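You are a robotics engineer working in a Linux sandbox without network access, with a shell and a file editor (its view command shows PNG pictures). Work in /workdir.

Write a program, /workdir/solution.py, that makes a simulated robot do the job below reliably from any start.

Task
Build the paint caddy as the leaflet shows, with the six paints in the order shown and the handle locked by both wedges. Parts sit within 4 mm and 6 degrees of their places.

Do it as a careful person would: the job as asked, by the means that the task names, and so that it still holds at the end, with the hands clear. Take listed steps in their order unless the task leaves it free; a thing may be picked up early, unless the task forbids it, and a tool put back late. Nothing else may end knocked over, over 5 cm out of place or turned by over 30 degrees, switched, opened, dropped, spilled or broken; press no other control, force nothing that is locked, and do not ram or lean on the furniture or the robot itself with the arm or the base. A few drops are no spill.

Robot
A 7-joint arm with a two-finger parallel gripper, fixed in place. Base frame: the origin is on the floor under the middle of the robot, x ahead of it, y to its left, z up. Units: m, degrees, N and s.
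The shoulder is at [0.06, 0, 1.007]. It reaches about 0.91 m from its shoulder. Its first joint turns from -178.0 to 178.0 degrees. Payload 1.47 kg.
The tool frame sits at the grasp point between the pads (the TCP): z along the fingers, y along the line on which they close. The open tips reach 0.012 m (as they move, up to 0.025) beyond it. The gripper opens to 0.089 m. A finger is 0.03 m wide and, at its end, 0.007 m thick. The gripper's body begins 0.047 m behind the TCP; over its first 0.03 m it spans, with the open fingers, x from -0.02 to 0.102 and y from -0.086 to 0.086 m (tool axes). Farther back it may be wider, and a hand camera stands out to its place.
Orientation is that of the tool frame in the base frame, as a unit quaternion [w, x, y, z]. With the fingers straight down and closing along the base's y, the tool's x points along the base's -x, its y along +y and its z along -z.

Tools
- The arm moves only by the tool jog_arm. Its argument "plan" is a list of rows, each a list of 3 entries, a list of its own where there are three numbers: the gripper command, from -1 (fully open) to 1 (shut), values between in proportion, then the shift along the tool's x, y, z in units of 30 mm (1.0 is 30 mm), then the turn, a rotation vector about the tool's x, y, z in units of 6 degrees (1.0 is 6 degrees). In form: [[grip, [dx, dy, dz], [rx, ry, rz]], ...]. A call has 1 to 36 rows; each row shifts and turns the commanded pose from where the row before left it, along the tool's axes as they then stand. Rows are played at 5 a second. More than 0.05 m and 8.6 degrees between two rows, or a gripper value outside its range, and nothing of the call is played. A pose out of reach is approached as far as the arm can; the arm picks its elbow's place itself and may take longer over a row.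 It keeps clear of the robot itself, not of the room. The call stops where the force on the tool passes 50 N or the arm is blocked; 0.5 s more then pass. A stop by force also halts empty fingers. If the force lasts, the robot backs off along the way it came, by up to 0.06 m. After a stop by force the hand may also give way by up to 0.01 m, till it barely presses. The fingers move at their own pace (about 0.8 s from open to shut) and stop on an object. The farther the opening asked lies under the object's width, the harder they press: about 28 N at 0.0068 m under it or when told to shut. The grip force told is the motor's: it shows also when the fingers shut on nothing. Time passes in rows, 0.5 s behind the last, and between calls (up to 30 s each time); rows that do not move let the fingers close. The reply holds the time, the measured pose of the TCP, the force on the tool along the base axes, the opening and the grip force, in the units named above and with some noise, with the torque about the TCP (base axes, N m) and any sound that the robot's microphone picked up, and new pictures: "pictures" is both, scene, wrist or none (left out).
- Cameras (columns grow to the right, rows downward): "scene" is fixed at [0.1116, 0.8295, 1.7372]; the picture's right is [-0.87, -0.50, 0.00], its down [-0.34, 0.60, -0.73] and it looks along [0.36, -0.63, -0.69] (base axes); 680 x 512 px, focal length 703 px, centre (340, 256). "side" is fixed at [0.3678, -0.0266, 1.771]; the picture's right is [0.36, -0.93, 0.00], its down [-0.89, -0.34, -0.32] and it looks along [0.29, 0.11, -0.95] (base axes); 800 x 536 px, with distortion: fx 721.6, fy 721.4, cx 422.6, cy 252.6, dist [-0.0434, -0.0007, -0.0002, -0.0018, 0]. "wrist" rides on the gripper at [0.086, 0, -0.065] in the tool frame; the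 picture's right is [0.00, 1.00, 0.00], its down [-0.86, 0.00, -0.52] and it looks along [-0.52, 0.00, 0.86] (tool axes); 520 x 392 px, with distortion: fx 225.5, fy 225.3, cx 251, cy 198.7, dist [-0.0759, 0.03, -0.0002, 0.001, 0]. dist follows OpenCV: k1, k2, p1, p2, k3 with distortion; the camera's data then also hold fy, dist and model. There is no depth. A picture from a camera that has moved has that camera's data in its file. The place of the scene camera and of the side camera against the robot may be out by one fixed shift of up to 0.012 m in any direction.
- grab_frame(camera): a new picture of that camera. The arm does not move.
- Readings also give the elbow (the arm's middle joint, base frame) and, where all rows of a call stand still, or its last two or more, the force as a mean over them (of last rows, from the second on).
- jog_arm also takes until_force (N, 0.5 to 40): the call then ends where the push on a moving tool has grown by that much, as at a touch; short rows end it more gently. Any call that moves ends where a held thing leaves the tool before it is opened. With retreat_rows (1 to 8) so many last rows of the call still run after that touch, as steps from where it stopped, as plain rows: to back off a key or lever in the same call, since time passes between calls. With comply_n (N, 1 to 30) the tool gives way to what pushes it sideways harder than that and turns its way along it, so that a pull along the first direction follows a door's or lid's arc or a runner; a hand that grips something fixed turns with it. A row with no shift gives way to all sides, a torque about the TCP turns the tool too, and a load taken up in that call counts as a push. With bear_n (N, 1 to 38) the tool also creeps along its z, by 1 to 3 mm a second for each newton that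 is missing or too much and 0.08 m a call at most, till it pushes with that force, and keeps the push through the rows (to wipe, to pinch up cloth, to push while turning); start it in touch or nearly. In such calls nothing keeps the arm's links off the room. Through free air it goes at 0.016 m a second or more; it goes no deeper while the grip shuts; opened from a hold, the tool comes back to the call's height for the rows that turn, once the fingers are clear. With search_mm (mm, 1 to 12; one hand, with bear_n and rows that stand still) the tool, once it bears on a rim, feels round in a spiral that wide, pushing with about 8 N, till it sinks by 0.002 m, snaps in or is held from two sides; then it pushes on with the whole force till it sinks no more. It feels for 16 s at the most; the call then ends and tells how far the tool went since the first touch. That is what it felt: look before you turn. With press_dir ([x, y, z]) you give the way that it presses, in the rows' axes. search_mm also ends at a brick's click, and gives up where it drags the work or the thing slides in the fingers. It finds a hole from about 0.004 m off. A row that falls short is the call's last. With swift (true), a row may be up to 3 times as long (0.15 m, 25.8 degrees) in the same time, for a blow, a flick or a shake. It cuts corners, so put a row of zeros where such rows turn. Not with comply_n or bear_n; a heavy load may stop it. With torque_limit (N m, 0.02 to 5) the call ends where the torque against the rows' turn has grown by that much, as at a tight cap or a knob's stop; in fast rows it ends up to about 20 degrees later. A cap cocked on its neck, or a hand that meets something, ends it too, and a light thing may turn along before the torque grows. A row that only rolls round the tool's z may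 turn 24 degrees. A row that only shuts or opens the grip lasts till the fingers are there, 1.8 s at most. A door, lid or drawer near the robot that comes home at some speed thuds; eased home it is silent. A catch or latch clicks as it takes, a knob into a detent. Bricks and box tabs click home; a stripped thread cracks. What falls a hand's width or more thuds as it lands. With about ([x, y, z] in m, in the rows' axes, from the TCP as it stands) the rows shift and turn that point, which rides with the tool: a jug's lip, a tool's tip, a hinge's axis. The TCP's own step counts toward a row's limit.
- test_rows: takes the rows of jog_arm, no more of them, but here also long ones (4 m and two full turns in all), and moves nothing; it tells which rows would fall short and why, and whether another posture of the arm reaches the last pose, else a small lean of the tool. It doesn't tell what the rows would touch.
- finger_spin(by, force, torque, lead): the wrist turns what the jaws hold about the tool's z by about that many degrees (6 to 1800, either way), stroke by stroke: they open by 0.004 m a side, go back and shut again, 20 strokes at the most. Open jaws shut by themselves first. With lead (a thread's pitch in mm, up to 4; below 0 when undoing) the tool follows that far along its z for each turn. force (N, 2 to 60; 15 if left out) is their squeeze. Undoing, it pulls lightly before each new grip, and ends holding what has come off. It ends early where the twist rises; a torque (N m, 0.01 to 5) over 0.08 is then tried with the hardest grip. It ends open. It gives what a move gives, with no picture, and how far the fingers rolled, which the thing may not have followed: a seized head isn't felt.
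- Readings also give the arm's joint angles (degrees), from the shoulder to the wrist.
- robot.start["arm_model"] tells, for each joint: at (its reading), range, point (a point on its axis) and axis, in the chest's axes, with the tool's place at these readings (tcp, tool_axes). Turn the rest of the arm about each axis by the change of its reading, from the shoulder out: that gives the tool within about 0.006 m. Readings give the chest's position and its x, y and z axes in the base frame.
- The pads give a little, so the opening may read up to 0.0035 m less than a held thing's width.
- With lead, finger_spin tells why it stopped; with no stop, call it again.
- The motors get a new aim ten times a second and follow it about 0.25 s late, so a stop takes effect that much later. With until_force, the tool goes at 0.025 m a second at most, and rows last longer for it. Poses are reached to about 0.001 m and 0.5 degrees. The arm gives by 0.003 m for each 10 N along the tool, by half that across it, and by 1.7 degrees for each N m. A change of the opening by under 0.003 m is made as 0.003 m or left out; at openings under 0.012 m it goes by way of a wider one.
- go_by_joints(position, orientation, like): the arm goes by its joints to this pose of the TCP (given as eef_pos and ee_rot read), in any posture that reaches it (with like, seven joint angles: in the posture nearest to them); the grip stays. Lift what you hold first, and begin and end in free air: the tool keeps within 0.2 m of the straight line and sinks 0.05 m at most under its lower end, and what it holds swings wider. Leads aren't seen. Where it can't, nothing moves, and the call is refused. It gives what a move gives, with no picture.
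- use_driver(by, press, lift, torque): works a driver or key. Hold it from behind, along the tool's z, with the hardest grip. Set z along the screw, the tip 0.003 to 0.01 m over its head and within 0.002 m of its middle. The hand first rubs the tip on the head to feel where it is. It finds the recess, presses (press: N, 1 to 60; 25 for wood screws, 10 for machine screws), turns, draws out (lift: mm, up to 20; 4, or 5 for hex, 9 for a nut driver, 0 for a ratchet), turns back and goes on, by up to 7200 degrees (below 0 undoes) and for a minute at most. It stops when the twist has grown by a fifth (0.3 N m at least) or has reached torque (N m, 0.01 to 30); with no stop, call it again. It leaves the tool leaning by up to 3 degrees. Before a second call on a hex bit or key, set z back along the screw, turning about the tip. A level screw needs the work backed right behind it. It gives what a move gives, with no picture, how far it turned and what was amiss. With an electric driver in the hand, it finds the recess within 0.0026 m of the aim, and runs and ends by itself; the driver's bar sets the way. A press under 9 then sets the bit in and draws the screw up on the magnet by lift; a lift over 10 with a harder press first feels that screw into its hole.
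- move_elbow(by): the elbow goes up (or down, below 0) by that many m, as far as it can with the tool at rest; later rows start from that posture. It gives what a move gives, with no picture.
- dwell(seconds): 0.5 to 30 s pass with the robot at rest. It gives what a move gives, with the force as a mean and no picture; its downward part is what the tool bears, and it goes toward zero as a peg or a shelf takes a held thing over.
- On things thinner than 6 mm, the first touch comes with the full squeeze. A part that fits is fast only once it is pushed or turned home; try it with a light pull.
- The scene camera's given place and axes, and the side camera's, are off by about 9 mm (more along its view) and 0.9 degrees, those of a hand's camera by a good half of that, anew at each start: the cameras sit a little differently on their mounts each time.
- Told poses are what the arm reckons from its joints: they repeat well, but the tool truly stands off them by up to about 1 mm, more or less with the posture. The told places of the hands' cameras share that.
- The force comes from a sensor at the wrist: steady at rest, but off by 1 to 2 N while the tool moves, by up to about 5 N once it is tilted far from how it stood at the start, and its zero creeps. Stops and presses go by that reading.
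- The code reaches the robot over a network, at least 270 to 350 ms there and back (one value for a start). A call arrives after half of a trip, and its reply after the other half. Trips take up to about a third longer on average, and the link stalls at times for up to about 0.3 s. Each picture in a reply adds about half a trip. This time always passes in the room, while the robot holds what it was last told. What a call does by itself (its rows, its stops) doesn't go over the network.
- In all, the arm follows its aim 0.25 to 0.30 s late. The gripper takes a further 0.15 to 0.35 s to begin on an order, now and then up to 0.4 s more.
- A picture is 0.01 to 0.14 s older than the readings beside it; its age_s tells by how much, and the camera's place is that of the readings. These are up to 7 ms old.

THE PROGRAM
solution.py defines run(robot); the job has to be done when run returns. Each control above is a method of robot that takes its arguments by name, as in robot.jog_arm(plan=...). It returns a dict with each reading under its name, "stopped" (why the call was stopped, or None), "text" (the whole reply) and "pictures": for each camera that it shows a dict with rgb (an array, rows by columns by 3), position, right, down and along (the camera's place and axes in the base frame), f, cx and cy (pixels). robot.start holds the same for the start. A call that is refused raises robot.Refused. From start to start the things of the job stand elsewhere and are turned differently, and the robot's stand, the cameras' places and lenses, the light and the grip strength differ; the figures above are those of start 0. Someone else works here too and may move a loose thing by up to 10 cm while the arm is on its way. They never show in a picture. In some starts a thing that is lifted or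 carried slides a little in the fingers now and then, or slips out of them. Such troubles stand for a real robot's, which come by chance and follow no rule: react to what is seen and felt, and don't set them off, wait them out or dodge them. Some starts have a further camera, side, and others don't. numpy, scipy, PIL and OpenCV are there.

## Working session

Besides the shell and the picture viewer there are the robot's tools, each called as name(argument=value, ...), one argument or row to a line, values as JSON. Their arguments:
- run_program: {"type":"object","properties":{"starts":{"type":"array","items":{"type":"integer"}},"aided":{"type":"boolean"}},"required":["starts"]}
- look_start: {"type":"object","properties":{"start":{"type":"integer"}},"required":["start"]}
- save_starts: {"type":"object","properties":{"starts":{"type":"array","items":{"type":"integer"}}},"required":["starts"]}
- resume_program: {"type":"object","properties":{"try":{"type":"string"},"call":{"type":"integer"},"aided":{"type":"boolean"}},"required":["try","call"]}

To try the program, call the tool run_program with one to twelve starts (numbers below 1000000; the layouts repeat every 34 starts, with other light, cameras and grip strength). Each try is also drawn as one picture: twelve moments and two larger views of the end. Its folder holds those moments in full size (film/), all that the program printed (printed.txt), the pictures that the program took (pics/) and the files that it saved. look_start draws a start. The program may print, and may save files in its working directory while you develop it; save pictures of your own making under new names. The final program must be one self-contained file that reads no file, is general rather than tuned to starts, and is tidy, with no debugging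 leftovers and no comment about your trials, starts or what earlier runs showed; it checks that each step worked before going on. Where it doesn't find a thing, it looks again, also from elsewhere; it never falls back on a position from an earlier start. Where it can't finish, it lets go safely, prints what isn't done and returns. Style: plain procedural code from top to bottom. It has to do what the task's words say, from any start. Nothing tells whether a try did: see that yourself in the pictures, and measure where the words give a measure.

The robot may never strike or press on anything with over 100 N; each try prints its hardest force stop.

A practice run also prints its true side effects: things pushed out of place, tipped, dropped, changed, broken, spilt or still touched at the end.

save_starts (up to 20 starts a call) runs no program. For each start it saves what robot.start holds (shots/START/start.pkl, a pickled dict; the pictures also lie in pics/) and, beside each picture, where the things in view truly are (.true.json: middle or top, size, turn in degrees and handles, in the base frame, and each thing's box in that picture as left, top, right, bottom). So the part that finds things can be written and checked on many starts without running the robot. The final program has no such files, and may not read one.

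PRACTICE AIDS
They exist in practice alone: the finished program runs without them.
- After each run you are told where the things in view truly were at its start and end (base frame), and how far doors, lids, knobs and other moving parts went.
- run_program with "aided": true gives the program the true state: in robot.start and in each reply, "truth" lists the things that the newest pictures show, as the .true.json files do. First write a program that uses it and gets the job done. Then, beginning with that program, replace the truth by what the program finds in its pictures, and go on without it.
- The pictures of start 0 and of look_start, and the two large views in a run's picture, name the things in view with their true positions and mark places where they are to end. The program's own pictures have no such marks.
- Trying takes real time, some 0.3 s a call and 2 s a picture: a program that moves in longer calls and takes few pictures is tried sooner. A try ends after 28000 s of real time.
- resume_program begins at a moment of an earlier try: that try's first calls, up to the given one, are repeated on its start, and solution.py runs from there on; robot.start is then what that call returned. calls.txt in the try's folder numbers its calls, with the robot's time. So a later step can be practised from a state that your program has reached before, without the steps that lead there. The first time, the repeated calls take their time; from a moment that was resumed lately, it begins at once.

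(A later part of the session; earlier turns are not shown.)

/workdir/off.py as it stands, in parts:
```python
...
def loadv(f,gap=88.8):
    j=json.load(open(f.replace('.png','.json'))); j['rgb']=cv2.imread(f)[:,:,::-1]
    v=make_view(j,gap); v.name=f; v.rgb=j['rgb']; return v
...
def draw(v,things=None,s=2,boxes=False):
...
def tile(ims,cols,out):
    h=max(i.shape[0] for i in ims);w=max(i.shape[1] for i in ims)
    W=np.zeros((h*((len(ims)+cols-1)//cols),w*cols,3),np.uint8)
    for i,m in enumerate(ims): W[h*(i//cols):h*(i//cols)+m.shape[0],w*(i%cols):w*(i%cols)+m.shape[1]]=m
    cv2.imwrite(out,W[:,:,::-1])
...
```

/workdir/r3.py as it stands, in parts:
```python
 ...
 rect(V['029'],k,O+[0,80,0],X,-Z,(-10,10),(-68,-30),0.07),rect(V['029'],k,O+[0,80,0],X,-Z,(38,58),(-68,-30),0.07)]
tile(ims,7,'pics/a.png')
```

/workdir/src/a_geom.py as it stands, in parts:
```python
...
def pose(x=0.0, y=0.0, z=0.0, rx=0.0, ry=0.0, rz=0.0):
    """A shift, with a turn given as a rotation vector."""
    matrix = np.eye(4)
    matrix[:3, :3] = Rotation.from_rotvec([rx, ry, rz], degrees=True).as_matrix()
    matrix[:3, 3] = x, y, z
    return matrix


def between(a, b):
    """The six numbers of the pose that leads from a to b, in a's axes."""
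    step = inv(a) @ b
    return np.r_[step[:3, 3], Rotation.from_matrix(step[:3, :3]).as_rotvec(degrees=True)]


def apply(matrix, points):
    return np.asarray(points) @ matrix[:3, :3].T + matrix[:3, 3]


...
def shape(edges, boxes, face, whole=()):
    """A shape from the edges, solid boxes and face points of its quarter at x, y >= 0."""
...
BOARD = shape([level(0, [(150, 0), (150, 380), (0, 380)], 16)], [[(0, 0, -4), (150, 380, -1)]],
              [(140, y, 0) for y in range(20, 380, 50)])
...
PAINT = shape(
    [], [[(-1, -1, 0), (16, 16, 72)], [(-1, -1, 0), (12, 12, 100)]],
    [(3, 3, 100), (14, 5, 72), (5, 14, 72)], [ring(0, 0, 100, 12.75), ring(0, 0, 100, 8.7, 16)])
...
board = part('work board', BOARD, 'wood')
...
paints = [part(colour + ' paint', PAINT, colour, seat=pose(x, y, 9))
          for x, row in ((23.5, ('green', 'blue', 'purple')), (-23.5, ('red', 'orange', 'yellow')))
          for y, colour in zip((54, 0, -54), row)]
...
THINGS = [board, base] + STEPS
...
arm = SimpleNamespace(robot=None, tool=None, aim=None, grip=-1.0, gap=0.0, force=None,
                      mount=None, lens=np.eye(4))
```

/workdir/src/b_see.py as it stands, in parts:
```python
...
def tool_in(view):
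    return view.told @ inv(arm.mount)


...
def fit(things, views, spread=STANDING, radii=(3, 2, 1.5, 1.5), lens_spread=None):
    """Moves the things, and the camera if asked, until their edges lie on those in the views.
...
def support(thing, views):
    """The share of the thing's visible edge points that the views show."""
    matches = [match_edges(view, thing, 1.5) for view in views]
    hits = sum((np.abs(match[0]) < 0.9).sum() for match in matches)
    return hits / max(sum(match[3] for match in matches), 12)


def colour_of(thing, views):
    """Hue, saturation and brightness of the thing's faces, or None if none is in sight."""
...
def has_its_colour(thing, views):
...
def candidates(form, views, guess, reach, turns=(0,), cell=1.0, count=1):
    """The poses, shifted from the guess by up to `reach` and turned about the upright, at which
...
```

run_program(
  starts=[2,10,14,26],
)

```text
start 2: the program ran to its end; ended at 57 s after 29 calls; force stops 0; side effects: none; picture: runs/011_start2/film.png
truly, at the start (base frame, m): caddy side middle [0.697, 0.215, 0.774], turned -90.0 degrees; caddy side middle [0.752, 0.215, 0.774], turned -90.0 degrees; caddy divider middle [0.807, 0.215, 0.774], turned -90.0 degrees; bottle deck middle [0.775, -0.295, 0.762], turned -90.0 degrees; sealed red paint middle [0.662, -0.365, 0.799], turned -82.0 degrees; sealed orange paint middle [0.592, -0.225, 0.799], turned -104.0 degrees; sealed yellow paint middle [0.662, -0.295, 0.799], turned -70.0 degrees; sealed green paint middle [0.592, -0.365, 0.799], turned -95.0 degrees; sealed blue paint middle [0.662, -0.225, 0.799], turned -78.0 degrees; sealed purple paint middle [0.592, -0.295, 0.799], turned -108.0 degrees; caddy handle middle [0.602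, -0.04, 0.765], turned -90.0 degrees; handle wedge middle [0.607, 0.175, 0.778], turned -90.0 degrees; handle wedge middle [0.607, 0.25, 0.778], turned -90.0 degrees
truly, at the end (base frame, m): caddy side middle [0.697, 0.215, 0.774], turned -90.0 degrees; caddy side middle [0.752, 0.215, 0.774], turned -90.0 degrees; caddy divider middle [0.807, 0.215, 0.774], turned -90.0 degrees; bottle deck middle [0.775, -0.295, 0.762], turned -90.0 degrees; sealed red paint middle [0.662, -0.365, 0.799], turned -82.0 degrees; sealed orange paint middle [0.592, -0.225, 0.799], turned -104.0 degrees; sealed yellow paint middle [0.662, -0.295, 0.799], turned -70.0 degrees; sealed green paint middle [0.592, -0.365, 0.799], turned -95.0 degrees; sealed blue paint middle [0.662, -0.225, 0.799], turned -78.0 degrees; sealed purple paint middle [0.592, -0.295, 0.799], turned -108.0 degrees; caddy handle middle [0.602, -0.04, 0.765], turned -90.0 degrees; handle wedge middle [0.607, 0.175, 0.778], turned -90.0 degrees; handle wedge middle [0.607, 0.25, 0.778], turned -90.0 degrees; caddy base middle [0.742, -0.04, 0.836], turned -90.0 degrees; paint caddy work board middle [0.697, -0.04, 0.757], turned -90.0 degrees; paint caddy leaflet middle [1.022, -0.147, 0.873], turned -100.0 degrees
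[ 86.21   0.7  -64.87 -24.53 -24.44  87.53] [-0.14  0.2   0.04  0.17  0.02 -0.19]
[ 86.32   0.84 -65.04 -24.44 -24.53  87.54] [-0.09 -0.1  -0.05 -0.22  0.02 -0.06]
0.7253376088246951 [692. -32. 750.   0.   0.   0.]
[ 86.35   0.82 -65.02 -24.44 -24.42  87.49] [0.02 0.3  0.14 0.11 0.02 0.03] 20.9 [-2.3, -0.4, -1.2, 118.3, 4.5, 27.2, -6.9]
[ 86.3    1.03 -65.   -24.47 -24.46  87.56] [-0.3  -0.1  -0.4  -0.23  0.   -0.11] 25.9 [-1.8, 44.2, -1.9, 47.6, 1.1, 88.2, -3.2]
[ 85.48  -0.44 -64.56 -24.41 -24.4   87.47] [-0.2   0.4   0.    0.    0.16  0.16] 31.3 [-0.4, 28.5, 4.2, 73.2, -1.9, 78.3, -86.2]
[ 85.79  -0.24 -65.07 -24.35 -24.57  87.41] [-0.07 -0.3  -0.42 -0.15 -0.03  0.21] 35.5 [-10.3, 29.3, 15.3, 79.4, 28.9, 72.4, -95.8]
[ 85.44  -0.04 -64.75 -24.37 -24.35  87.52] [-0.5  -0.3   0.08  0.21 -0.12 -0.2 ] 40.2 [31.8, 50.3, -20.4, 38.2, -3.5, 99.7, -73.0]
[ 86.99   0.55 -64.78 -24.38 -24.32  87.61] [ 0.1   0.1   0.3   0.08  0.08 -0.16] 46.8 [-6.5, 29.8, -2.9, 71.1, 1.3, 78.9, 80.6]
[ 86.91   0.1  -64.57 -24.32 -24.26  87.54] [ 0.25 -0.    0.17 -0.   -0.08  0.  ] 51.0 [8.8, 31.0, -22.1, 79.0, -25.3, 67.6, 89.1]
[ 87.02   0.48 -65.13 -24.54 -24.33  87.6 ] [ 0.42 -0.45  0.34 -0.13  0.12 -0.23] 57.1 [-32.6, 50.0, 9.3, 37.8, 11.1, 95.1, 63.0]

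start 10: the program ran to its end; ended at 56 s after 29 calls; force stops 0; side effects: none; picture: runs/011_start10/film.png
truly, at the start (base frame, m): caddy side middle [0.597, 0.415, 0.774], turned -90.0 degrees; caddy side middle [0.652, 0.415, 0.774], turned -90.0 degrees; caddy divider middle [0.707, 0.415, 0.774], turned -90.0 degrees; bottle deck middle [0.675, -0.095, 0.762], turned -90.0 degrees; sealed red paint middle [0.562, -0.165, 0.799], turned -82.0 degrees; sealed orange paint middle [0.492, -0.025, 0.799], turned -104.0 degrees; sealed yellow paint middle [0.562, -0.095, 0.799], turned -70.0 degrees; sealed green paint middle [0.492, -0.165, 0.799], turned -95.0 degrees; sealed blue paint middle [0.562, -0.025, 0.799], turned -78.0 degrees; sealed purple paint middle [0.492, -0.095, 0.799], turned -108.0 degrees; caddy handle middle [0.502, 0.16, 0.765], turned -90.0 degrees; handle wedge middle [0.507, 0.375, 0.778], turned -90.0 degrees; handle wedge middle [0.507, 0.45, 0.778], turned -90.0 degrees; caddy base middle [0.642, 0.16, 0.836], turned -90.0 degrees; paint caddy work board middle [0.597, 0.16, 0.757], turned -90.0 degrees
truly, at the end (base frame, m): caddy side middle [0.597, 0.415, 0.774], turned -90.0 degrees; caddy side middle [0.652, 0.415, 0.774], turned -90.0 degrees; caddy divider middle [0.707, 0.415, 0.774], turned -90.0 degrees; bottle deck middle [0.675, -0.095, 0.762], turned -90.0 degrees; sealed red paint middle [0.562, -0.165, 0.799], turned -82.0 degrees; sealed orange paint middle [0.492, -0.025, 0.799], turned -104.0 degrees; sealed yellow paint middle [0.562, -0.095, 0.799], turned -70.0 degrees; sealed green paint middle [0.492, -0.165, 0.799], turned -95.0 degrees; sealed blue paint middle [0.562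, -0.025, 0.799], turned -78.0 degrees; sealed purple paint middle [0.492, -0.095, 0.799], turned -108.0 degrees; caddy handle middle [0.502, 0.16, 0.765], turned -90.0 degrees; handle wedge middle [0.507, 0.375, 0.778], turned -90.0 degrees; handle wedge middle [0.507, 0.45, 0.778], turned -90.0 degrees; caddy base middle [0.642, 0.16, 0.836], turned -90.0 degrees; paint caddy work board middle [0.597, 0.16, 0.757], turned -90.0 degrees
[ 86.71   1.1  -64.91 -24.42 -24.46  87.58] [ 0.04  0.    0.14  0.   -0.09  0.  ]
[ 86.52   0.9  -64.77 -24.4  -24.47  87.69] [ 0.42  0.3  -0.33 -0.08 -0.2  -0.14]
0.741039162972693 [604. 152. 740.   0.   0.   0.]
[ 86.7    1.02 -64.8  -24.39 -24.43  87.57] [-0.71  0.1  -0.38 -0.25 -0.2   0.04] 19.7 [56.6, -14.0, -35.2, 129.2, -36.5, 33.9, 45.5]
[ 86.2    0.96 -64.9  -24.39 -24.44  87.56] [ 0.    0.1  -0.1  -0.11 -0.    0.11] 24.4 [15.8, 24.0, -1.3, 81.5, 0.5, 74.6, 14.6]
[ 85.3   -0.12 -65.   -24.34 -24.51  87.59] [-0.1  -0.1   0.4  -0.16  0.   -0.  ] 29.9 [19.7, 17.7, 2.8, 90.5, -1.0, 71.7, -67.3]
[ 85.34  -0.1  -65.57 -24.39 -24.35  87.66] [-0.14  0.2   0.02  0.   -0.28 -0.  ] 34.3 [1.6, 19.1, 23.6, 98.5, 30.6, 53.3, -83.2]
[ 85.41   0.14 -64.42 -24.34 -24.53  87.56] [0.03 0.09 0.1  0.06 0.24 0.1 ] 39.3 [44.2, 49.6, -7.3, 38.9, -10.1, 98.9, -50.9]
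[ 87.29   0.26 -64.68 -24.43 -24.38  87.7 ] [-0.1  -0.1  -0.5   0.08  0.08 -0.16] 46.0 [17.0, 11.2, -7.7, 99.4, 1.5, 69.5, 98.8]
[ 87.06  -0.1  -64.37 -24.46 -24.38  87.56] [ 0.19  0.    0.25 -0.   -0.28  0.  ] 50.6 [22.7, 13.9, -11.9, 100.7, -32.3, 75.6, 111.9]
[ 87.19   0.31 -64.85 -24.39 -24.53  87.55] [-0.31 -0.1   0.32 -0.09  0.21 -0.07] 55.4 [-23.5, 14.0, 9.1, 95.2, 17.5, 76.7, 70.4]

start 14: the program ran to its end; ended at 52 s after 29 calls; force stops 0; side effects: none; picture: runs/011_start14/film.png
truly, at the start (base frame, m): caddy side middle [0.597, 0.315, 0.774], turned -90.0 degrees; caddy side middle [0.652, 0.315, 0.774], turned -90.0 degrees; caddy divider middle [0.707, 0.315, 0.774], turned -90.0 degrees; bottle deck middle [0.675, -0.195, 0.762], turned -90.0 degrees; sealed red paint middle [0.562, -0.265, 0.799], turned -82.0 degrees; sealed orange paint middle [0.492, -0.125, 0.799], turned -104.0 degrees; sealed yellow paint middle [0.562, -0.195, 0.799], turned -70.0 degrees; sealed green paint middle [0.492, -0.265, 0.799], turned -95.0 degrees; sealed blue paint middle [0.562, -0.125, 0.799], turned -78.0 degrees; sealed purple paint middle [0.492, -0.195, 0.799], turned -108.0 degrees; caddy handle middle [0.502, 0.06, 0.765], turned -90.0 degrees; handle wedge middle [0.507, 0.275, 0.778], turned -90.0 degrees; handle wedge middle [0.507, 0.35, 0.778], turned -90.0 degrees; caddy base middle [0.642, 0.06, 0.836], turned -90.0 degrees; paint caddy work board middle [0.597, 0.06, 0.757], turned -90.0 degrees
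truly, at the end (base frame, m): caddy side middle [0.597, 0.315, 0.774], turned -90.0 degrees; caddy side middle [0.652, 0.315, 0.774], turned -90.0 degrees; caddy divider middle [0.707, 0.315, 0.774], turned -90.0 degrees; bottle deck middle [0.675, -0.195, 0.762], turned -90.0 degrees; sealed red paint middle [0.562, -0.265, 0.799], turned -82.0 degrees; sealed orange paint middle [0.492, -0.125, 0.799], turned -104.0 degrees; sealed yellow paint middle [0.562, -0.195, 0.799], turned -70.0 degrees; sealed green paint middle [0.492, -0.265, 0.799], turned -95.0 degrees; sealed blue paint middle [0.562, -0.125, 0.799], turned -78.0 degrees; sealed purple paint middle [0.492, -0.195, 0.799], turned -108.0 degrees; caddy handle middle [0.502, 0.06, 0.765], turned -90.0 degrees; handle wedge middle [0.507, 0.275, 0.778], turned -90.0 degrees; handle wedge middle [0.507, 0.35, 0.778], turned -90.0 degrees; caddy base middle [0.642, 0.06, 0.836], turned -90.0 degrees; paint caddy work board middle [0.597, 0.06, 0.757], turned -90.0 degrees; paint caddy leaflet middle [0.932, -0.04, 0.873], turned -95.0 degrees
[ 85.65  -1.1  -65.1  -24.35 -24.37  87.54] [ 0.01  0.4  -0.22  0.    0.13  0.  ]
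[ 85.9   -0.44 -65.49 -24.26 -24.46  87.57] [-0.19 -0.3   0.12  0.06 -0.09 -0.22]
0.769251260291285 [600.  56. 750.   0.   0.   0.]
[ 85.94  -0.9  -65.46 -24.34 -24.42  87.57] [-0.03  0.4   0.22  0.   -0.2   0.  ] 18.9 [35.7, -19.5, -26.9, 134.4, -26.1, 30.5, 26.2]
[ 85.4   -0.71 -64.6  -24.34 -24.42  87.47] [ 0.1   0.2  -0.3  -0.11 -0.    0.23] 23.3 [6.1, 19.3, -0.6, 86.6, 0.1, 74.1, 5.7]
[ 87.33  -0.64 -64.87 -24.33 -24.35  87.61] [-0.7   0.1   0.    0.08 -0.24 -0.16] 28.4 [7.8, 11.2, 5.2, 97.7, -1.3, 71.3, -76.7]
[ 87.1   -0.74 -64.53 -24.35 -24.33  87.54] [ 0.39  0.2   0.15  0.13 -0.2  -0.13] 32.6 [-9.7, 12.7, 23.6, 103.8, 33.5, 60.6, -92.9]
[ 87.02  -0.71 -65.4  -24.37 -24.28  87.65] [-0.03  0.2   0.22  0.09 -0.11  0.07] 37.1 [43.3, 35.2, -14.0, 62.0, -9.1, 94.1, -58.6]
[ 85.3    1.13 -65.1  -24.31 -24.54  87.48] [ 0.2   0.3   0.3  -0.16 -0.   -0.16] 43.5 [6.2, 8.6, -7.1, 101.1, 1.1, 70.4, 88.6]
[ 85.87   0.94 -65.08 -24.33 -24.51  87.56] [-0.07 -0.2  -0.42  0.18 -0.1  -0.03] 47.7 [21.9, 10.6, -22.4, 105.1, -33.5, 68.5, 103.3]
[ 85.45   0.73 -64.58 -24.43 -24.41  87.52] [ 0.03  0.5   0.09  0.17 -0.03  0.05] 52.2 [-27.4, 20.0, 2.5, 84.6, 17.4, 84.3, 62.1]

start 26: the program ran to its end; ended at 54 s after 29 calls; force stops 0; side effects: none; picture: runs/011_start26/film.png
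truly, at the start (base frame, m): caddy side middle [0.647, 0.365, 0.774], turned -90.0 degrees; caddy side middle [0.702, 0.365, 0.774], turned -90.0 degrees; caddy divider middle [0.757, 0.365, 0.774], turned -90.0 degrees; bottle deck middle [0.725, -0.145, 0.762], turned -90.0 degrees; sealed red paint middle [0.612, -0.215, 0.799], turned -82.0 degrees; sealed orange paint middle [0.542, -0.075, 0.799], turned -104.0 degrees; sealed yellow paint middle [0.612, -0.145, 0.799], turned -70.0 degrees; sealed green paint middle [0.542, -0.215, 0.799], turned -95.0 degrees; sealed blue paint middle [0.612, -0.075, 0.799], turned -78.0 degrees; sealed purple paint middle [0.542, -0.145, 0.799], turned -108.0 degrees; caddy handle middle [0.552, 0.11, 0.765], turned -90.0 degrees; handle wedge middle [0.557, 0.325, 0.778], turned -90.0 degrees; handle wedge middle [0.557, 0.4, 0.778], turned -90.0 degrees; paint caddy work board middle [0.647, 0.11, 0.757], turned -90.0 degrees; caddy base middle [0.692, 0.11, 0.836], turned -90.0 degrees
truly, at the end (base frame, m): caddy side middle [0.647, 0.365, 0.774], turned -90.0 degrees; caddy side middle [0.702, 0.365, 0.774], turned -90.0 degrees; caddy divider middle [0.757, 0.365, 0.774], turned -90.0 degrees; bottle deck middle [0.725, -0.145, 0.762], turned -90.0 degrees; sealed red paint middle [0.612, -0.215, 0.799], turned -82.0 degrees; sealed orange paint middle [0.542, -0.075, 0.799], turned -104.0 degrees; sealed yellow paint middle [0.612, -0.145, 0.799], turned -70.0 degrees; sealed green paint middle [0.542, -0.215, 0.799], turned -95.0 degrees; sealed blue paint middle [0.612, -0.075, 0.799], turned -78.0 degrees; sealed purple paint middle [0.542, -0.145, 0.799], turned -108.0 degrees; caddy handle middle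 [0.552, 0.11, 0.765], turned -90.0 degrees; handle wedge middle [0.557, 0.325, 0.778], turned -90.0 degrees; handle wedge middle [0.557, 0.4, 0.778], turned -90.0 degrees; caddy base middle [0.692, 0.11, 0.836], turned -90.0 degrees; paint caddy work board middle [0.647, 0.11, 0.757], turned -90.0 degrees
[ 85.5   -0.43 -65.65 -24.36 -24.4   87.58] [-0.01 -0.2   0.22 -0.11  0.13 -0.03]
[ 85.59  -0.07 -65.58 -24.48 -24.41  87.49] [ 0.12 -0.3   0.19  0.03  0.02 -0.11]
0.7226811888182176 [640. 104. 740.   0.   0.   0.]
[ 85.71  -0.32 -65.56 -24.39 -24.36  87.66] [ 0.03  0.3  -0.22 -0.03  0.06  0.11] 19.4 [26.6, -7.9, -14.1, 127.1, -19.7, 27.3, 27.1]
[ 85.44  -0.17 -64.74 -24.35 -24.38  87.58] [ 0.1   0.   -0.1  -0.11 -0.23 -0.  ] 24.2 [9.8, 30.2, -0.1, 72.1, 0.0, 77.9, 9.7]
[ 86.9   -1.15 -64.9  -24.42 -24.41  87.57] [-0.1   0.5  -0.1   0.   -0.    0.16] 29.5 [14.6, 21.8, 2.2, 84.7, -0.9, 73.5, -72.9]
[ 86.73  -0.83 -64.73 -24.29 -24.47  87.55] [ 0.16  0.1   0.11 -0.24 -0.1  -0.33] 33.7 [-3.8, 23.1, 23.8, 92.8, 28.6, 57.9, -86.6]
[ 86.31  -0.96 -65.26 -24.41 -24.4   87.57] [ 0.48  0.1  -0.14  0.07  0.01  0.16] 38.5 [39.0, 50.6, -6.7, 37.5, -11.7, 98.8, -55.8]
[ 86.     1.14 -65.   -24.41 -24.48  87.59] [ 0.    0.   -0.2   0.    0.   -0.16] 45.1 [12.6, 17.2, -9.6, 91.4, 3.0, 71.6, 92.4]
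[ 86.01   1.06 -65.1  -24.33 -24.44  87.51] [ 0.08 -0.1   0.06 -0.18 -0.1   0.03] 49.3 [20.5, 19.7, -16.7, 94.0, -30.7, 72.8, 105.4]
[ 85.77   0.8  -64.74 -24.42 -24.36  87.53] [ 0.22  0.3   0.03 -0.09 -0.11 -0.07] 53.9 [-25.4, 24.5, 7.8, 80.2, 15.9, 82.3, 68.8]
```

```bash
cd /workdir && cat > t2.py <<'E'
exec(open('off.py').read())
import re
def kit_shape():
    racked=[t for t in THINGS if t.rack is not None]
    return SimpleNamespace(edges=np.vstack([BOARD.edges] + [np.c_[apply(t.rack, t.shape.edges[::3, :3]), t.shape.edges[::3, 3:]] for t in racked]),
       boxes=np.vstack([t.shape.boxes+t.rack[:3,3] for t in racked]))
K=kit_shape()
for s,B in ((2,(692,-32,750)),(10,(604,152,740)),(14,(600,56,750)),(26,(640,104,740))):
    V=[loadv(f) for f in sorted(glob.glob(f'runs/011_start{s}/pics/*wrist.png'))[1:]]
    M=np.array([[float(x) for x in l[1:l.index(']')].split()] for l in open(f'runs/011_start{s}/printed.txt') if l.startswith('[')])
    for t in THINGS: t.pose=None
    arm.lens=np.eye(4); t0=time.time()
    board.shape=K; board.pose=pose(*B)
    for n in range(2,len(V)+1):
        fit([board],V[:n],(20,20,20,0.3,0.3,3),(8,6,4,3),(4,4,4,0.5,0.5,0.5))
        if s==10: print(n,between(np.eye(4),board.pose),between(np.eye(4),arm.lens),round(support(board,V[:n]),2))
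    board.shape=BOARD
    R=[t for t in THINGS if t.rack is not None]
    for t in R: t.pose=board.pose@t.rack
    fit([board]+R,V,(3,3,1,0.1,0.1,1),(3,2,1.5,1.5),(4,4,4,0.5,0.5,0.5))
    print(s,between(np.eye(4),board.pose),between(np.eye(4),arm.lens),round(time.time()-t0,1))
    for t in R: print('  ',t.name,between(board.pose@t.rack,t.pose),round(support(t,V),2),np.array(colour_of(t,V)),has_its_colour(t,V))
    t0=time.time()
    C=candidates(PAINT,V,board.pose,(260,480),cell=1.5,count=9)
    for sc,p in C:
        q=paints[0]; q.pose=p; fit([q],V); print('   ',round(sc,2),between(board.pose,q.pose),round(support(q,V),2),colour_of(q,V) and np.array(colour_of(q,V))); q.pose=None
    print(time.time()-t0)
    # per-view shift against the readings' offset
    for v,m in zip(V,M):
        P0=board.pose; board.shape=K; keep=[t.pose for t in R]
        for t in R: t.pose=None
        fit([board],[v],(3,3,3,0.01,0.01,0.01),(2,1.5,1.5)); d=board.pose[:3,3]-P0[:3,3]; board.pose=P0; board.shape=BOARD
        for t,k in zip(R,keep): t.pose=k
        print('      view shift',d,'cam-eef',tool_in(v)[:3,:3]@(m[:3]-[86,0,-65]))
    if s==10: tile([draw(v,boxes=True) for v in V[2:8:1]][:4],2,'pics/a.png')
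E
python t2.py
```

```text
2 [695.73 -40.93 748.39   0.01   0.18   0.04] [ 0.05  0.67  2.98  0.15  0.54 -0.08] 1.9
   base [ 0.04  0.23 -0.05  0.   -0.11  0.02] 0.86 [47.69  0.04  0.98] True
   front side [-0.11  0.16  0.07 -0.01 -0.05  0.02] 0.96 [336.42   0.12   0.98] True
   back side [-0.03  0.42  0.08 -0.03 -0.06 -0.05] 0.96 [333.85   0.11   0.98] True
   divider [ 0.15  0.33 -0.09 -0.02 -0.05 -0.06] 0.97 [52.41  0.23  0.98] True
   deck [-0.06  0.18 -0.21 -0.03 -0.04 -0.03] 0.96 [47.54  0.3   0.97] True
   handle [-0.38  0.37  0.05 -0.03 -0.06 -0.  ] 0.87 [83.53  0.04  0.24] True
   left wedge [-0.09  0.35 -0.32 -0.   -0.04 -0.11] 0.91 [338.18   0.14   0.97] True
   right wedge [ 0.02  0.37 -0.18 -0.01 -0.04 -0.29] 0.95 [345.68   0.16   0.97] True
    0.75 [ -35.26 -184.88   -0.04   -0.08    0.06   -0.  ] 0.95 [220.23   0.66   0.68]
    0.71 [-104.96 -254.73   -0.17   -0.02   -0.07   -0.  ] 0.88 [280.36   0.53   0.66]
    0.69 [ -35.05 -254.88    0.19   -0.08    0.01   -0.  ] 0.83 [52.26  0.76  0.91]
    0.62 [-105.   -184.75   -0.14   -0.03   -0.01   -0.  ] 0.92 [27.07  0.77  0.89]
    0.57 [-105.3  -325.09   -0.21   -0.04   -0.03   -0.  ] 0.83 [147.07   0.65   0.67]
    0.51 [ -35.2  -325.05   -0.19   -0.01   -0.03   -0.  ] 0.82 [359.34   0.73   0.76]
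    0.17 [  35.48 -239.68    0.14   -0.01   -0.04   -0.  ] 0.23 [38.05  0.53  0.66]
    0.17 [  36.01 -198.93   -0.3    -0.     -0.05   -0.  ] 0.29 [38.52  0.54  0.69]
    0.16 [  70.07 -198.66    0.17   -0.02   -0.01   -0.  ] 0.29 [38.3   0.52  0.87]
1.3007009029388428
      view shift [ 0.34  1.63 -0.28] cam-eef [ 0.25 -0.7  -0.01]
      view shift [-0.11  0.32 -0.5 ] cam-eef [ 0.26 -0.84  0.2 ]
      view shift [-0.08 -0.33 -0.05] cam-eef [ 0.28 -0.82  0.22]
      view shift [0.1  0.32 0.47] cam-eef [ 0.3  -1.03  0.  ]
      view shift [-0.37  0.22 -0.28] cam-eef [-0.44 -0.52 -0.44]
      view shift [-0.19  0.15  0.15] cam-eef [-0.24 -0.21 -0.06]
      view shift [0.16 0.49 0.36] cam-eef [-0.04 -0.61 -0.04]
      view shift [ 0.01  0.31 -0.25] cam-eef [-0.55 -0.99 -0.22]
      view shift [-0.06 -0.09  0.18] cam-eef [-0.1  -0.99  0.17]
      view shift [-0.42  0.33  0.03] cam-eef [-0.45 -1.02 -0.23]
2 [601.58 153.65 737.22   0.01  -0.02  -0.1 ] [ 0.07 -0.11  0.01 -0.03  0.03 -0.42] 0.94
3 [605.28 153.95 739.78   0.01  -0.2   -0.1 ] [ 0.2  -1.28 -2.05  0.22  0.   -0.43] 0.94
4 [596.89 153.58 748.88  -0.04   0.06  -0.05] [  0.23   4.67 -11.57  -0.04   0.04  -0.47] 0.93
5 [596.89 158.64 748.86  -0.02   0.05  -0.05] [ -4.75   4.68 -11.58  -0.04   0.03  -0.47] 0.92
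6 [596.96 158.57 748.75  -0.03   0.03  -0.06] [ -4.68   4.57 -11.51  -0.05   0.03  -0.47] 0.93
7 [596.96 158.62 748.7   -0.03   0.02  -0.06] [ -4.71   4.56 -11.45  -0.04   0.03  -0.48] 0.92
8 [596.92 158.68 748.77  -0.02   0.01  -0.05] [ -4.78   4.62 -11.5   -0.04   0.03  -0.49] 0.92
9 [596.95 158.69 748.73  -0.03   0.02  -0.03] [ -4.8    4.55 -11.46  -0.04   0.04  -0.5 ] 0.92
10 [596.89 158.7  748.62  -0.02   0.02  -0.04] [ -4.84   4.53 -11.36  -0.05   0.04  -0.49] 0.92
10 [596.76 158.59 748.6   -0.03  -0.02  -0.02] [ -4.89   4.54 -11.27  -0.05   0.04  -0.51] 2.1
   base [ 0.18  0.11 -0.03  0.04 -0.02  0.01] 0.86 [132.1    0.03   1.  ] True
   front side [ 0.18  0.1   0.06  0.04  0.04 -0.04] 0.97 [304.11   0.08   0.99] True
   back side [ 0.12  0.08  0.24  0.01  0.03 -0.02] 0.95 [296.72   0.1    0.99] True
   divider [ 0.24 -0.04  0.1   0.01  0.03 -0.01] 0.95 [57.49  0.18  0.98] True
   deck [ 0.2   0.15 -0.31 -0.06  0.05  0.02] 0.99 [54.69  0.25  0.95] True
   handle [-0.18  0.31 -0.02 -0.01  0.02  0.02] 0.87 [202.22   0.15   0.26] True
   left wedge [ 0.26  0.1  -0.15  0.01  0.04 -0.15] 0.91 [310.78   0.12   0.99] True
   right wedge [ 0.34  0.06 -0.07  0.01  0.04 -0.38] 0.9 [324.7    0.12   0.99] True
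    0.81 [ -34.82 -184.96   -0.03   -0.02    0.06   -0.  ] 0.94 [220.99   0.71   0.7 ]
    0.72 [-104.73 -254.96   -0.04   -0.      0.01   -0.  ] 0.91 [269.46   0.55   0.64]
    0.7 [ -34.65 -255.01   -0.1    -0.07   -0.02   -0.  ] 0.85 [54.89  0.75  0.86]
    0.62 [-104.7  -184.76   -0.2     0.04   -0.      0.  ] 0.94 [27.04  0.73  0.84]
    0.51 [-104.64 -324.97   -0.02   -0.03    0.01    0.  ] 0.83 [151.84   0.67   0.62]
    0.49 [ -34.72 -324.95    0.01   -0.01    0.05   -0.  ] 0.82 [357.7    0.73   0.73]
    0.19 [  39.67 -243.69   -0.05   -0.01   -0.05    0.  ] 0.22 [42.17  0.44  0.61]
    0.18 [  73.47 -243.13    0.01    0.01   -0.01   -0.  ] 0.22 [41.77  0.46  0.62]
    0.16 [209.28 -58.85  -0.21  -0.01   0.    -0.  ] 0.28 [33.26  0.42  0.56]
1.2200188636779785
      view shift [-0.12 -0.1   0.26] cam-eef [ 0.66 -1.1   0.27]
      view shift [ 0.32  0.34 -0.04] cam-eef [ 0.57 -0.9   0.06]
      view shift [ 0.23  0.17 -0.05] cam-eef [ 0.69 -1.02  0.24]
      view shift [ 0.1   0.07 -0.06] cam-eef [ 0.2  -0.96 -0.1 ]
      view shift [ 0.01  0.04 -0.15] cam-eef [-0.12 -0.7   0.  ]
      view shift [ 0.17 -0.13 -0.02] cam-eef [-0.1  -0.87  0.09]
      view shift [0.17 0.09 0.14] cam-eef [ 0.17 -0.73 -0.38]
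      view shift [0.16 0.31 0.09] cam-eef [-0.26 -1.29 -0.32]
      view shift [0.29 0.25 0.17] cam-eef [ 0.1  -1.23  0.09]
      view shift [-0.17 -0.03 -0.23] cam-eef [-0.31 -1.07 -0.55]
14 [596.62  60.99 748.74   0.04  -0.15   0.06] [-0.35  2.25  2.55  0.05 -0.5  -0.27] 1.9
   base [ 0.15  0.08 -0.03  0.01 -0.01  0.06] 0.82 [36.28  0.01  1.  ] True
   front side [ 0.36  0.11  0.26  0.03  0.05 -0.1 ] 0.96 [348.46   0.03   1.  ] True
   back side [ 0.18  0.01  0.23  0.03  0.04 -0.09] 0.96 [11.08  0.03  1.  ] False
   divider [ 0.14 -0.06  0.4   0.03  0.03 -0.09] 0.94 [55.87  0.15  1.  ] True
   deck [ 0.07  0.14 -0.19 -0.08  0.02 -0.02] 0.98 [57.5   0.18  1.  ] True
   handle [-0.38  0.43 -0.08  0.01  0.02 -0.07] 0.87 [18.23  0.06  0.31] True
   left wedge [ 0.4  -0.03  0.13  0.01  0.04  0.  ] 0.89 [343.2    0.06   1.  ] True
   right wedge [ 0.27  0.23 -0.29  0.    0.05 -0.22] 0.86 [342.94   0.06   1.  ] True
    0.78 [ -34.81 -185.06   -0.06   -0.07    0.02    0.  ] 0.92 [221.77   0.61   0.77]
    0.68 [-104.85 -255.     -0.03   -0.03   -0.03   -0.  ] 0.86 [286.04   0.51   0.8 ]
    0.65 [ -34.86 -255.02   -0.05   -0.03    0.04    0.  ] 0.82 [48.71  0.7   0.99]
    0.57 [-104.85 -324.71    0.35   -0.02    0.03    0.  ] 0.85 [147.02   0.59   0.78]
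    0.56 [-104.87 -184.81    0.2     0.04    0.03   -0.  ] 0.9 [25.73  0.71  0.97]
    0.52 [ -34.9  -324.56    0.44    0.03    0.06   -0.  ] 0.82 [359.6    0.69   0.9 ]
    0.23 [  34.86 -240.13    0.11   -0.01   -0.04   -0.  ] 0.22 [34.77  0.54  0.77]
    0.21 [  67.63 -238.38   -0.34   -0.     -0.01   -0.  ] 0.25 [35.2   0.52  0.88]
    0.2 [  68.2  -278.01    0.13    0.01   -0.03    0.  ] 0.25 [35.5   0.54  0.79]
1.2354719638824463
      view shift [-0.03  0.15  0.45] cam-eef [-0.35  1.1  -0.09]
      view shift [0.09 0.49 0.45] cam-eef [-0.33  0.44  0.38]
      view shift [ 0.22  0.27 -0.03] cam-eef [-0.31  0.9   0.34]
      view shift [-0.09 -0.06 -0.34] cam-eef [-0.6   0.71 -0.4 ]
      view shift [0.11 0.04 0.03] cam-eef [-0.64  1.33 -0.13]
      view shift [ 0.26 -0.11  0.02] cam-eef [-0.74  1.17  0.24]
      view shift [ 0.17  0.27 -0.15] cam-eef [-0.71  1.1   0.03]
      view shift [-0.08  0.13  0.42] cam-eef [-1.13  0.7   0.1 ]
      view shift [-0.03  0.16  0.22] cam-eef [-0.94  0.15 -0.01]
      view shift [-0.01 -0.42  0.25] cam-eef [-0.73  0.66 -0.21]
26 [645.34 109.65 748.43  -0.04  -0.    -0.05] [-2.46 -5.58 -5.83  0.29 -0.17 -0.4 ] 1.9
   base [ 0.18 -0.12  0.27  0.02  0.03  0.02] 0.82 [47.63  0.04  0.88] True
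   front side [ 0.27  0.03  0.16  0.02  0.07 -0.03] 0.95 [327.85   0.15   0.9 ] True
   back side [0.22 0.03 0.2  0.02 0.08 0.02] 0.96 [324.29   0.16   0.92] True
   divider [ 0.32 -0.08  0.17  0.02  0.07  0.02] 0.95 [48.65  0.28  0.89] True
   deck [ 0.09  0.07 -0.05 -0.02  0.06 -0.01] 0.98 [48.1   0.33  0.84] True
   handle [ 0.03 -0.01  0.27 -0.01  0.07 -0.  ] 0.79 [54.98  0.04  0.21] True
   left wedge [ 0.3  -0.09 -0.02  0.02  0.07 -0.06] 0.89 [330.78   0.16   0.9 ] True
   right wedge [ 0.4  -0.28  0.22  0.02  0.07 -0.18] 0.89 [336.23   0.17   0.89] True
    0.81 [ -34.77 -185.02    0.17   -0.03    0.03   -0.  ] 0.93 [221.51   0.65   0.56]
    0.69 [ -34.83 -254.92    0.2    -0.05    0.04   -0.  ] 0.83 [51.6   0.79  0.76]
    0.68 [-104.74 -184.85    0.23    0.04    0.02   -0.  ] 0.9 [26.09  0.77  0.75]
    0.68 [-104.69 -254.87    0.21   -0.05   -0.02    0.  ] 0.85 [279.96   0.53   0.52]
    0.57 [-104.92 -325.17   -0.15   -0.03    0.02    0.  ] 0.82 [145.02   0.6    0.55]
    0.49 [ -34.9  -325.02   -0.2     0.02    0.06   -0.  ] 0.81 [1.38 0.74 0.63]
    0.17 [  62.22 -244.69   -0.25   -0.01    0.     -0.  ] 0.27 [38.99  0.53  0.62]
    0.17 [  33.51 -245.22   -0.01   -0.01   -0.01   -0.  ] 0.21 [38.7   0.53  0.53]
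    0.15 [235.21 -83.96  -0.18   0.     0.    -0.  ] 0.23 [30.71  0.47  0.53]
1.2639367580413818
      view shift [-0.07  0.24  0.06] cam-eef [-0.76  0.43  0.31]
      view shift [ 0.41 -0.68  0.37] cam-eef [-0.65  0.07  0.3 ]
      view shift [ 0.12  0.07 -0.19] cam-eef [-0.56  0.32  0.29]
      view shift [ 0.25 -0.15 -0.02] cam-eef [-0.56  0.17 -0.26]
      view shift [-0.01 -0.17  0.04] cam-eef [-1.15  0.9  -0.1 ]
      view shift [0.08 0.24 0.27] cam-eef [-0.83  0.75  0.19]
      view shift [ 0.36 -0.34  0.62] cam-eef [-0.97  0.38  0.08]
      view shift [0.22 0.09 0.14] cam-eef [-1.14 -0.   -0.  ]
      view shift [ 0.17 -0.02 -0.04] cam-eef [-1.06  0.05  0.09]
      view shift [-0.01  0.18 -0.12] cam-eef [-0.8   0.3  -0.16]
```

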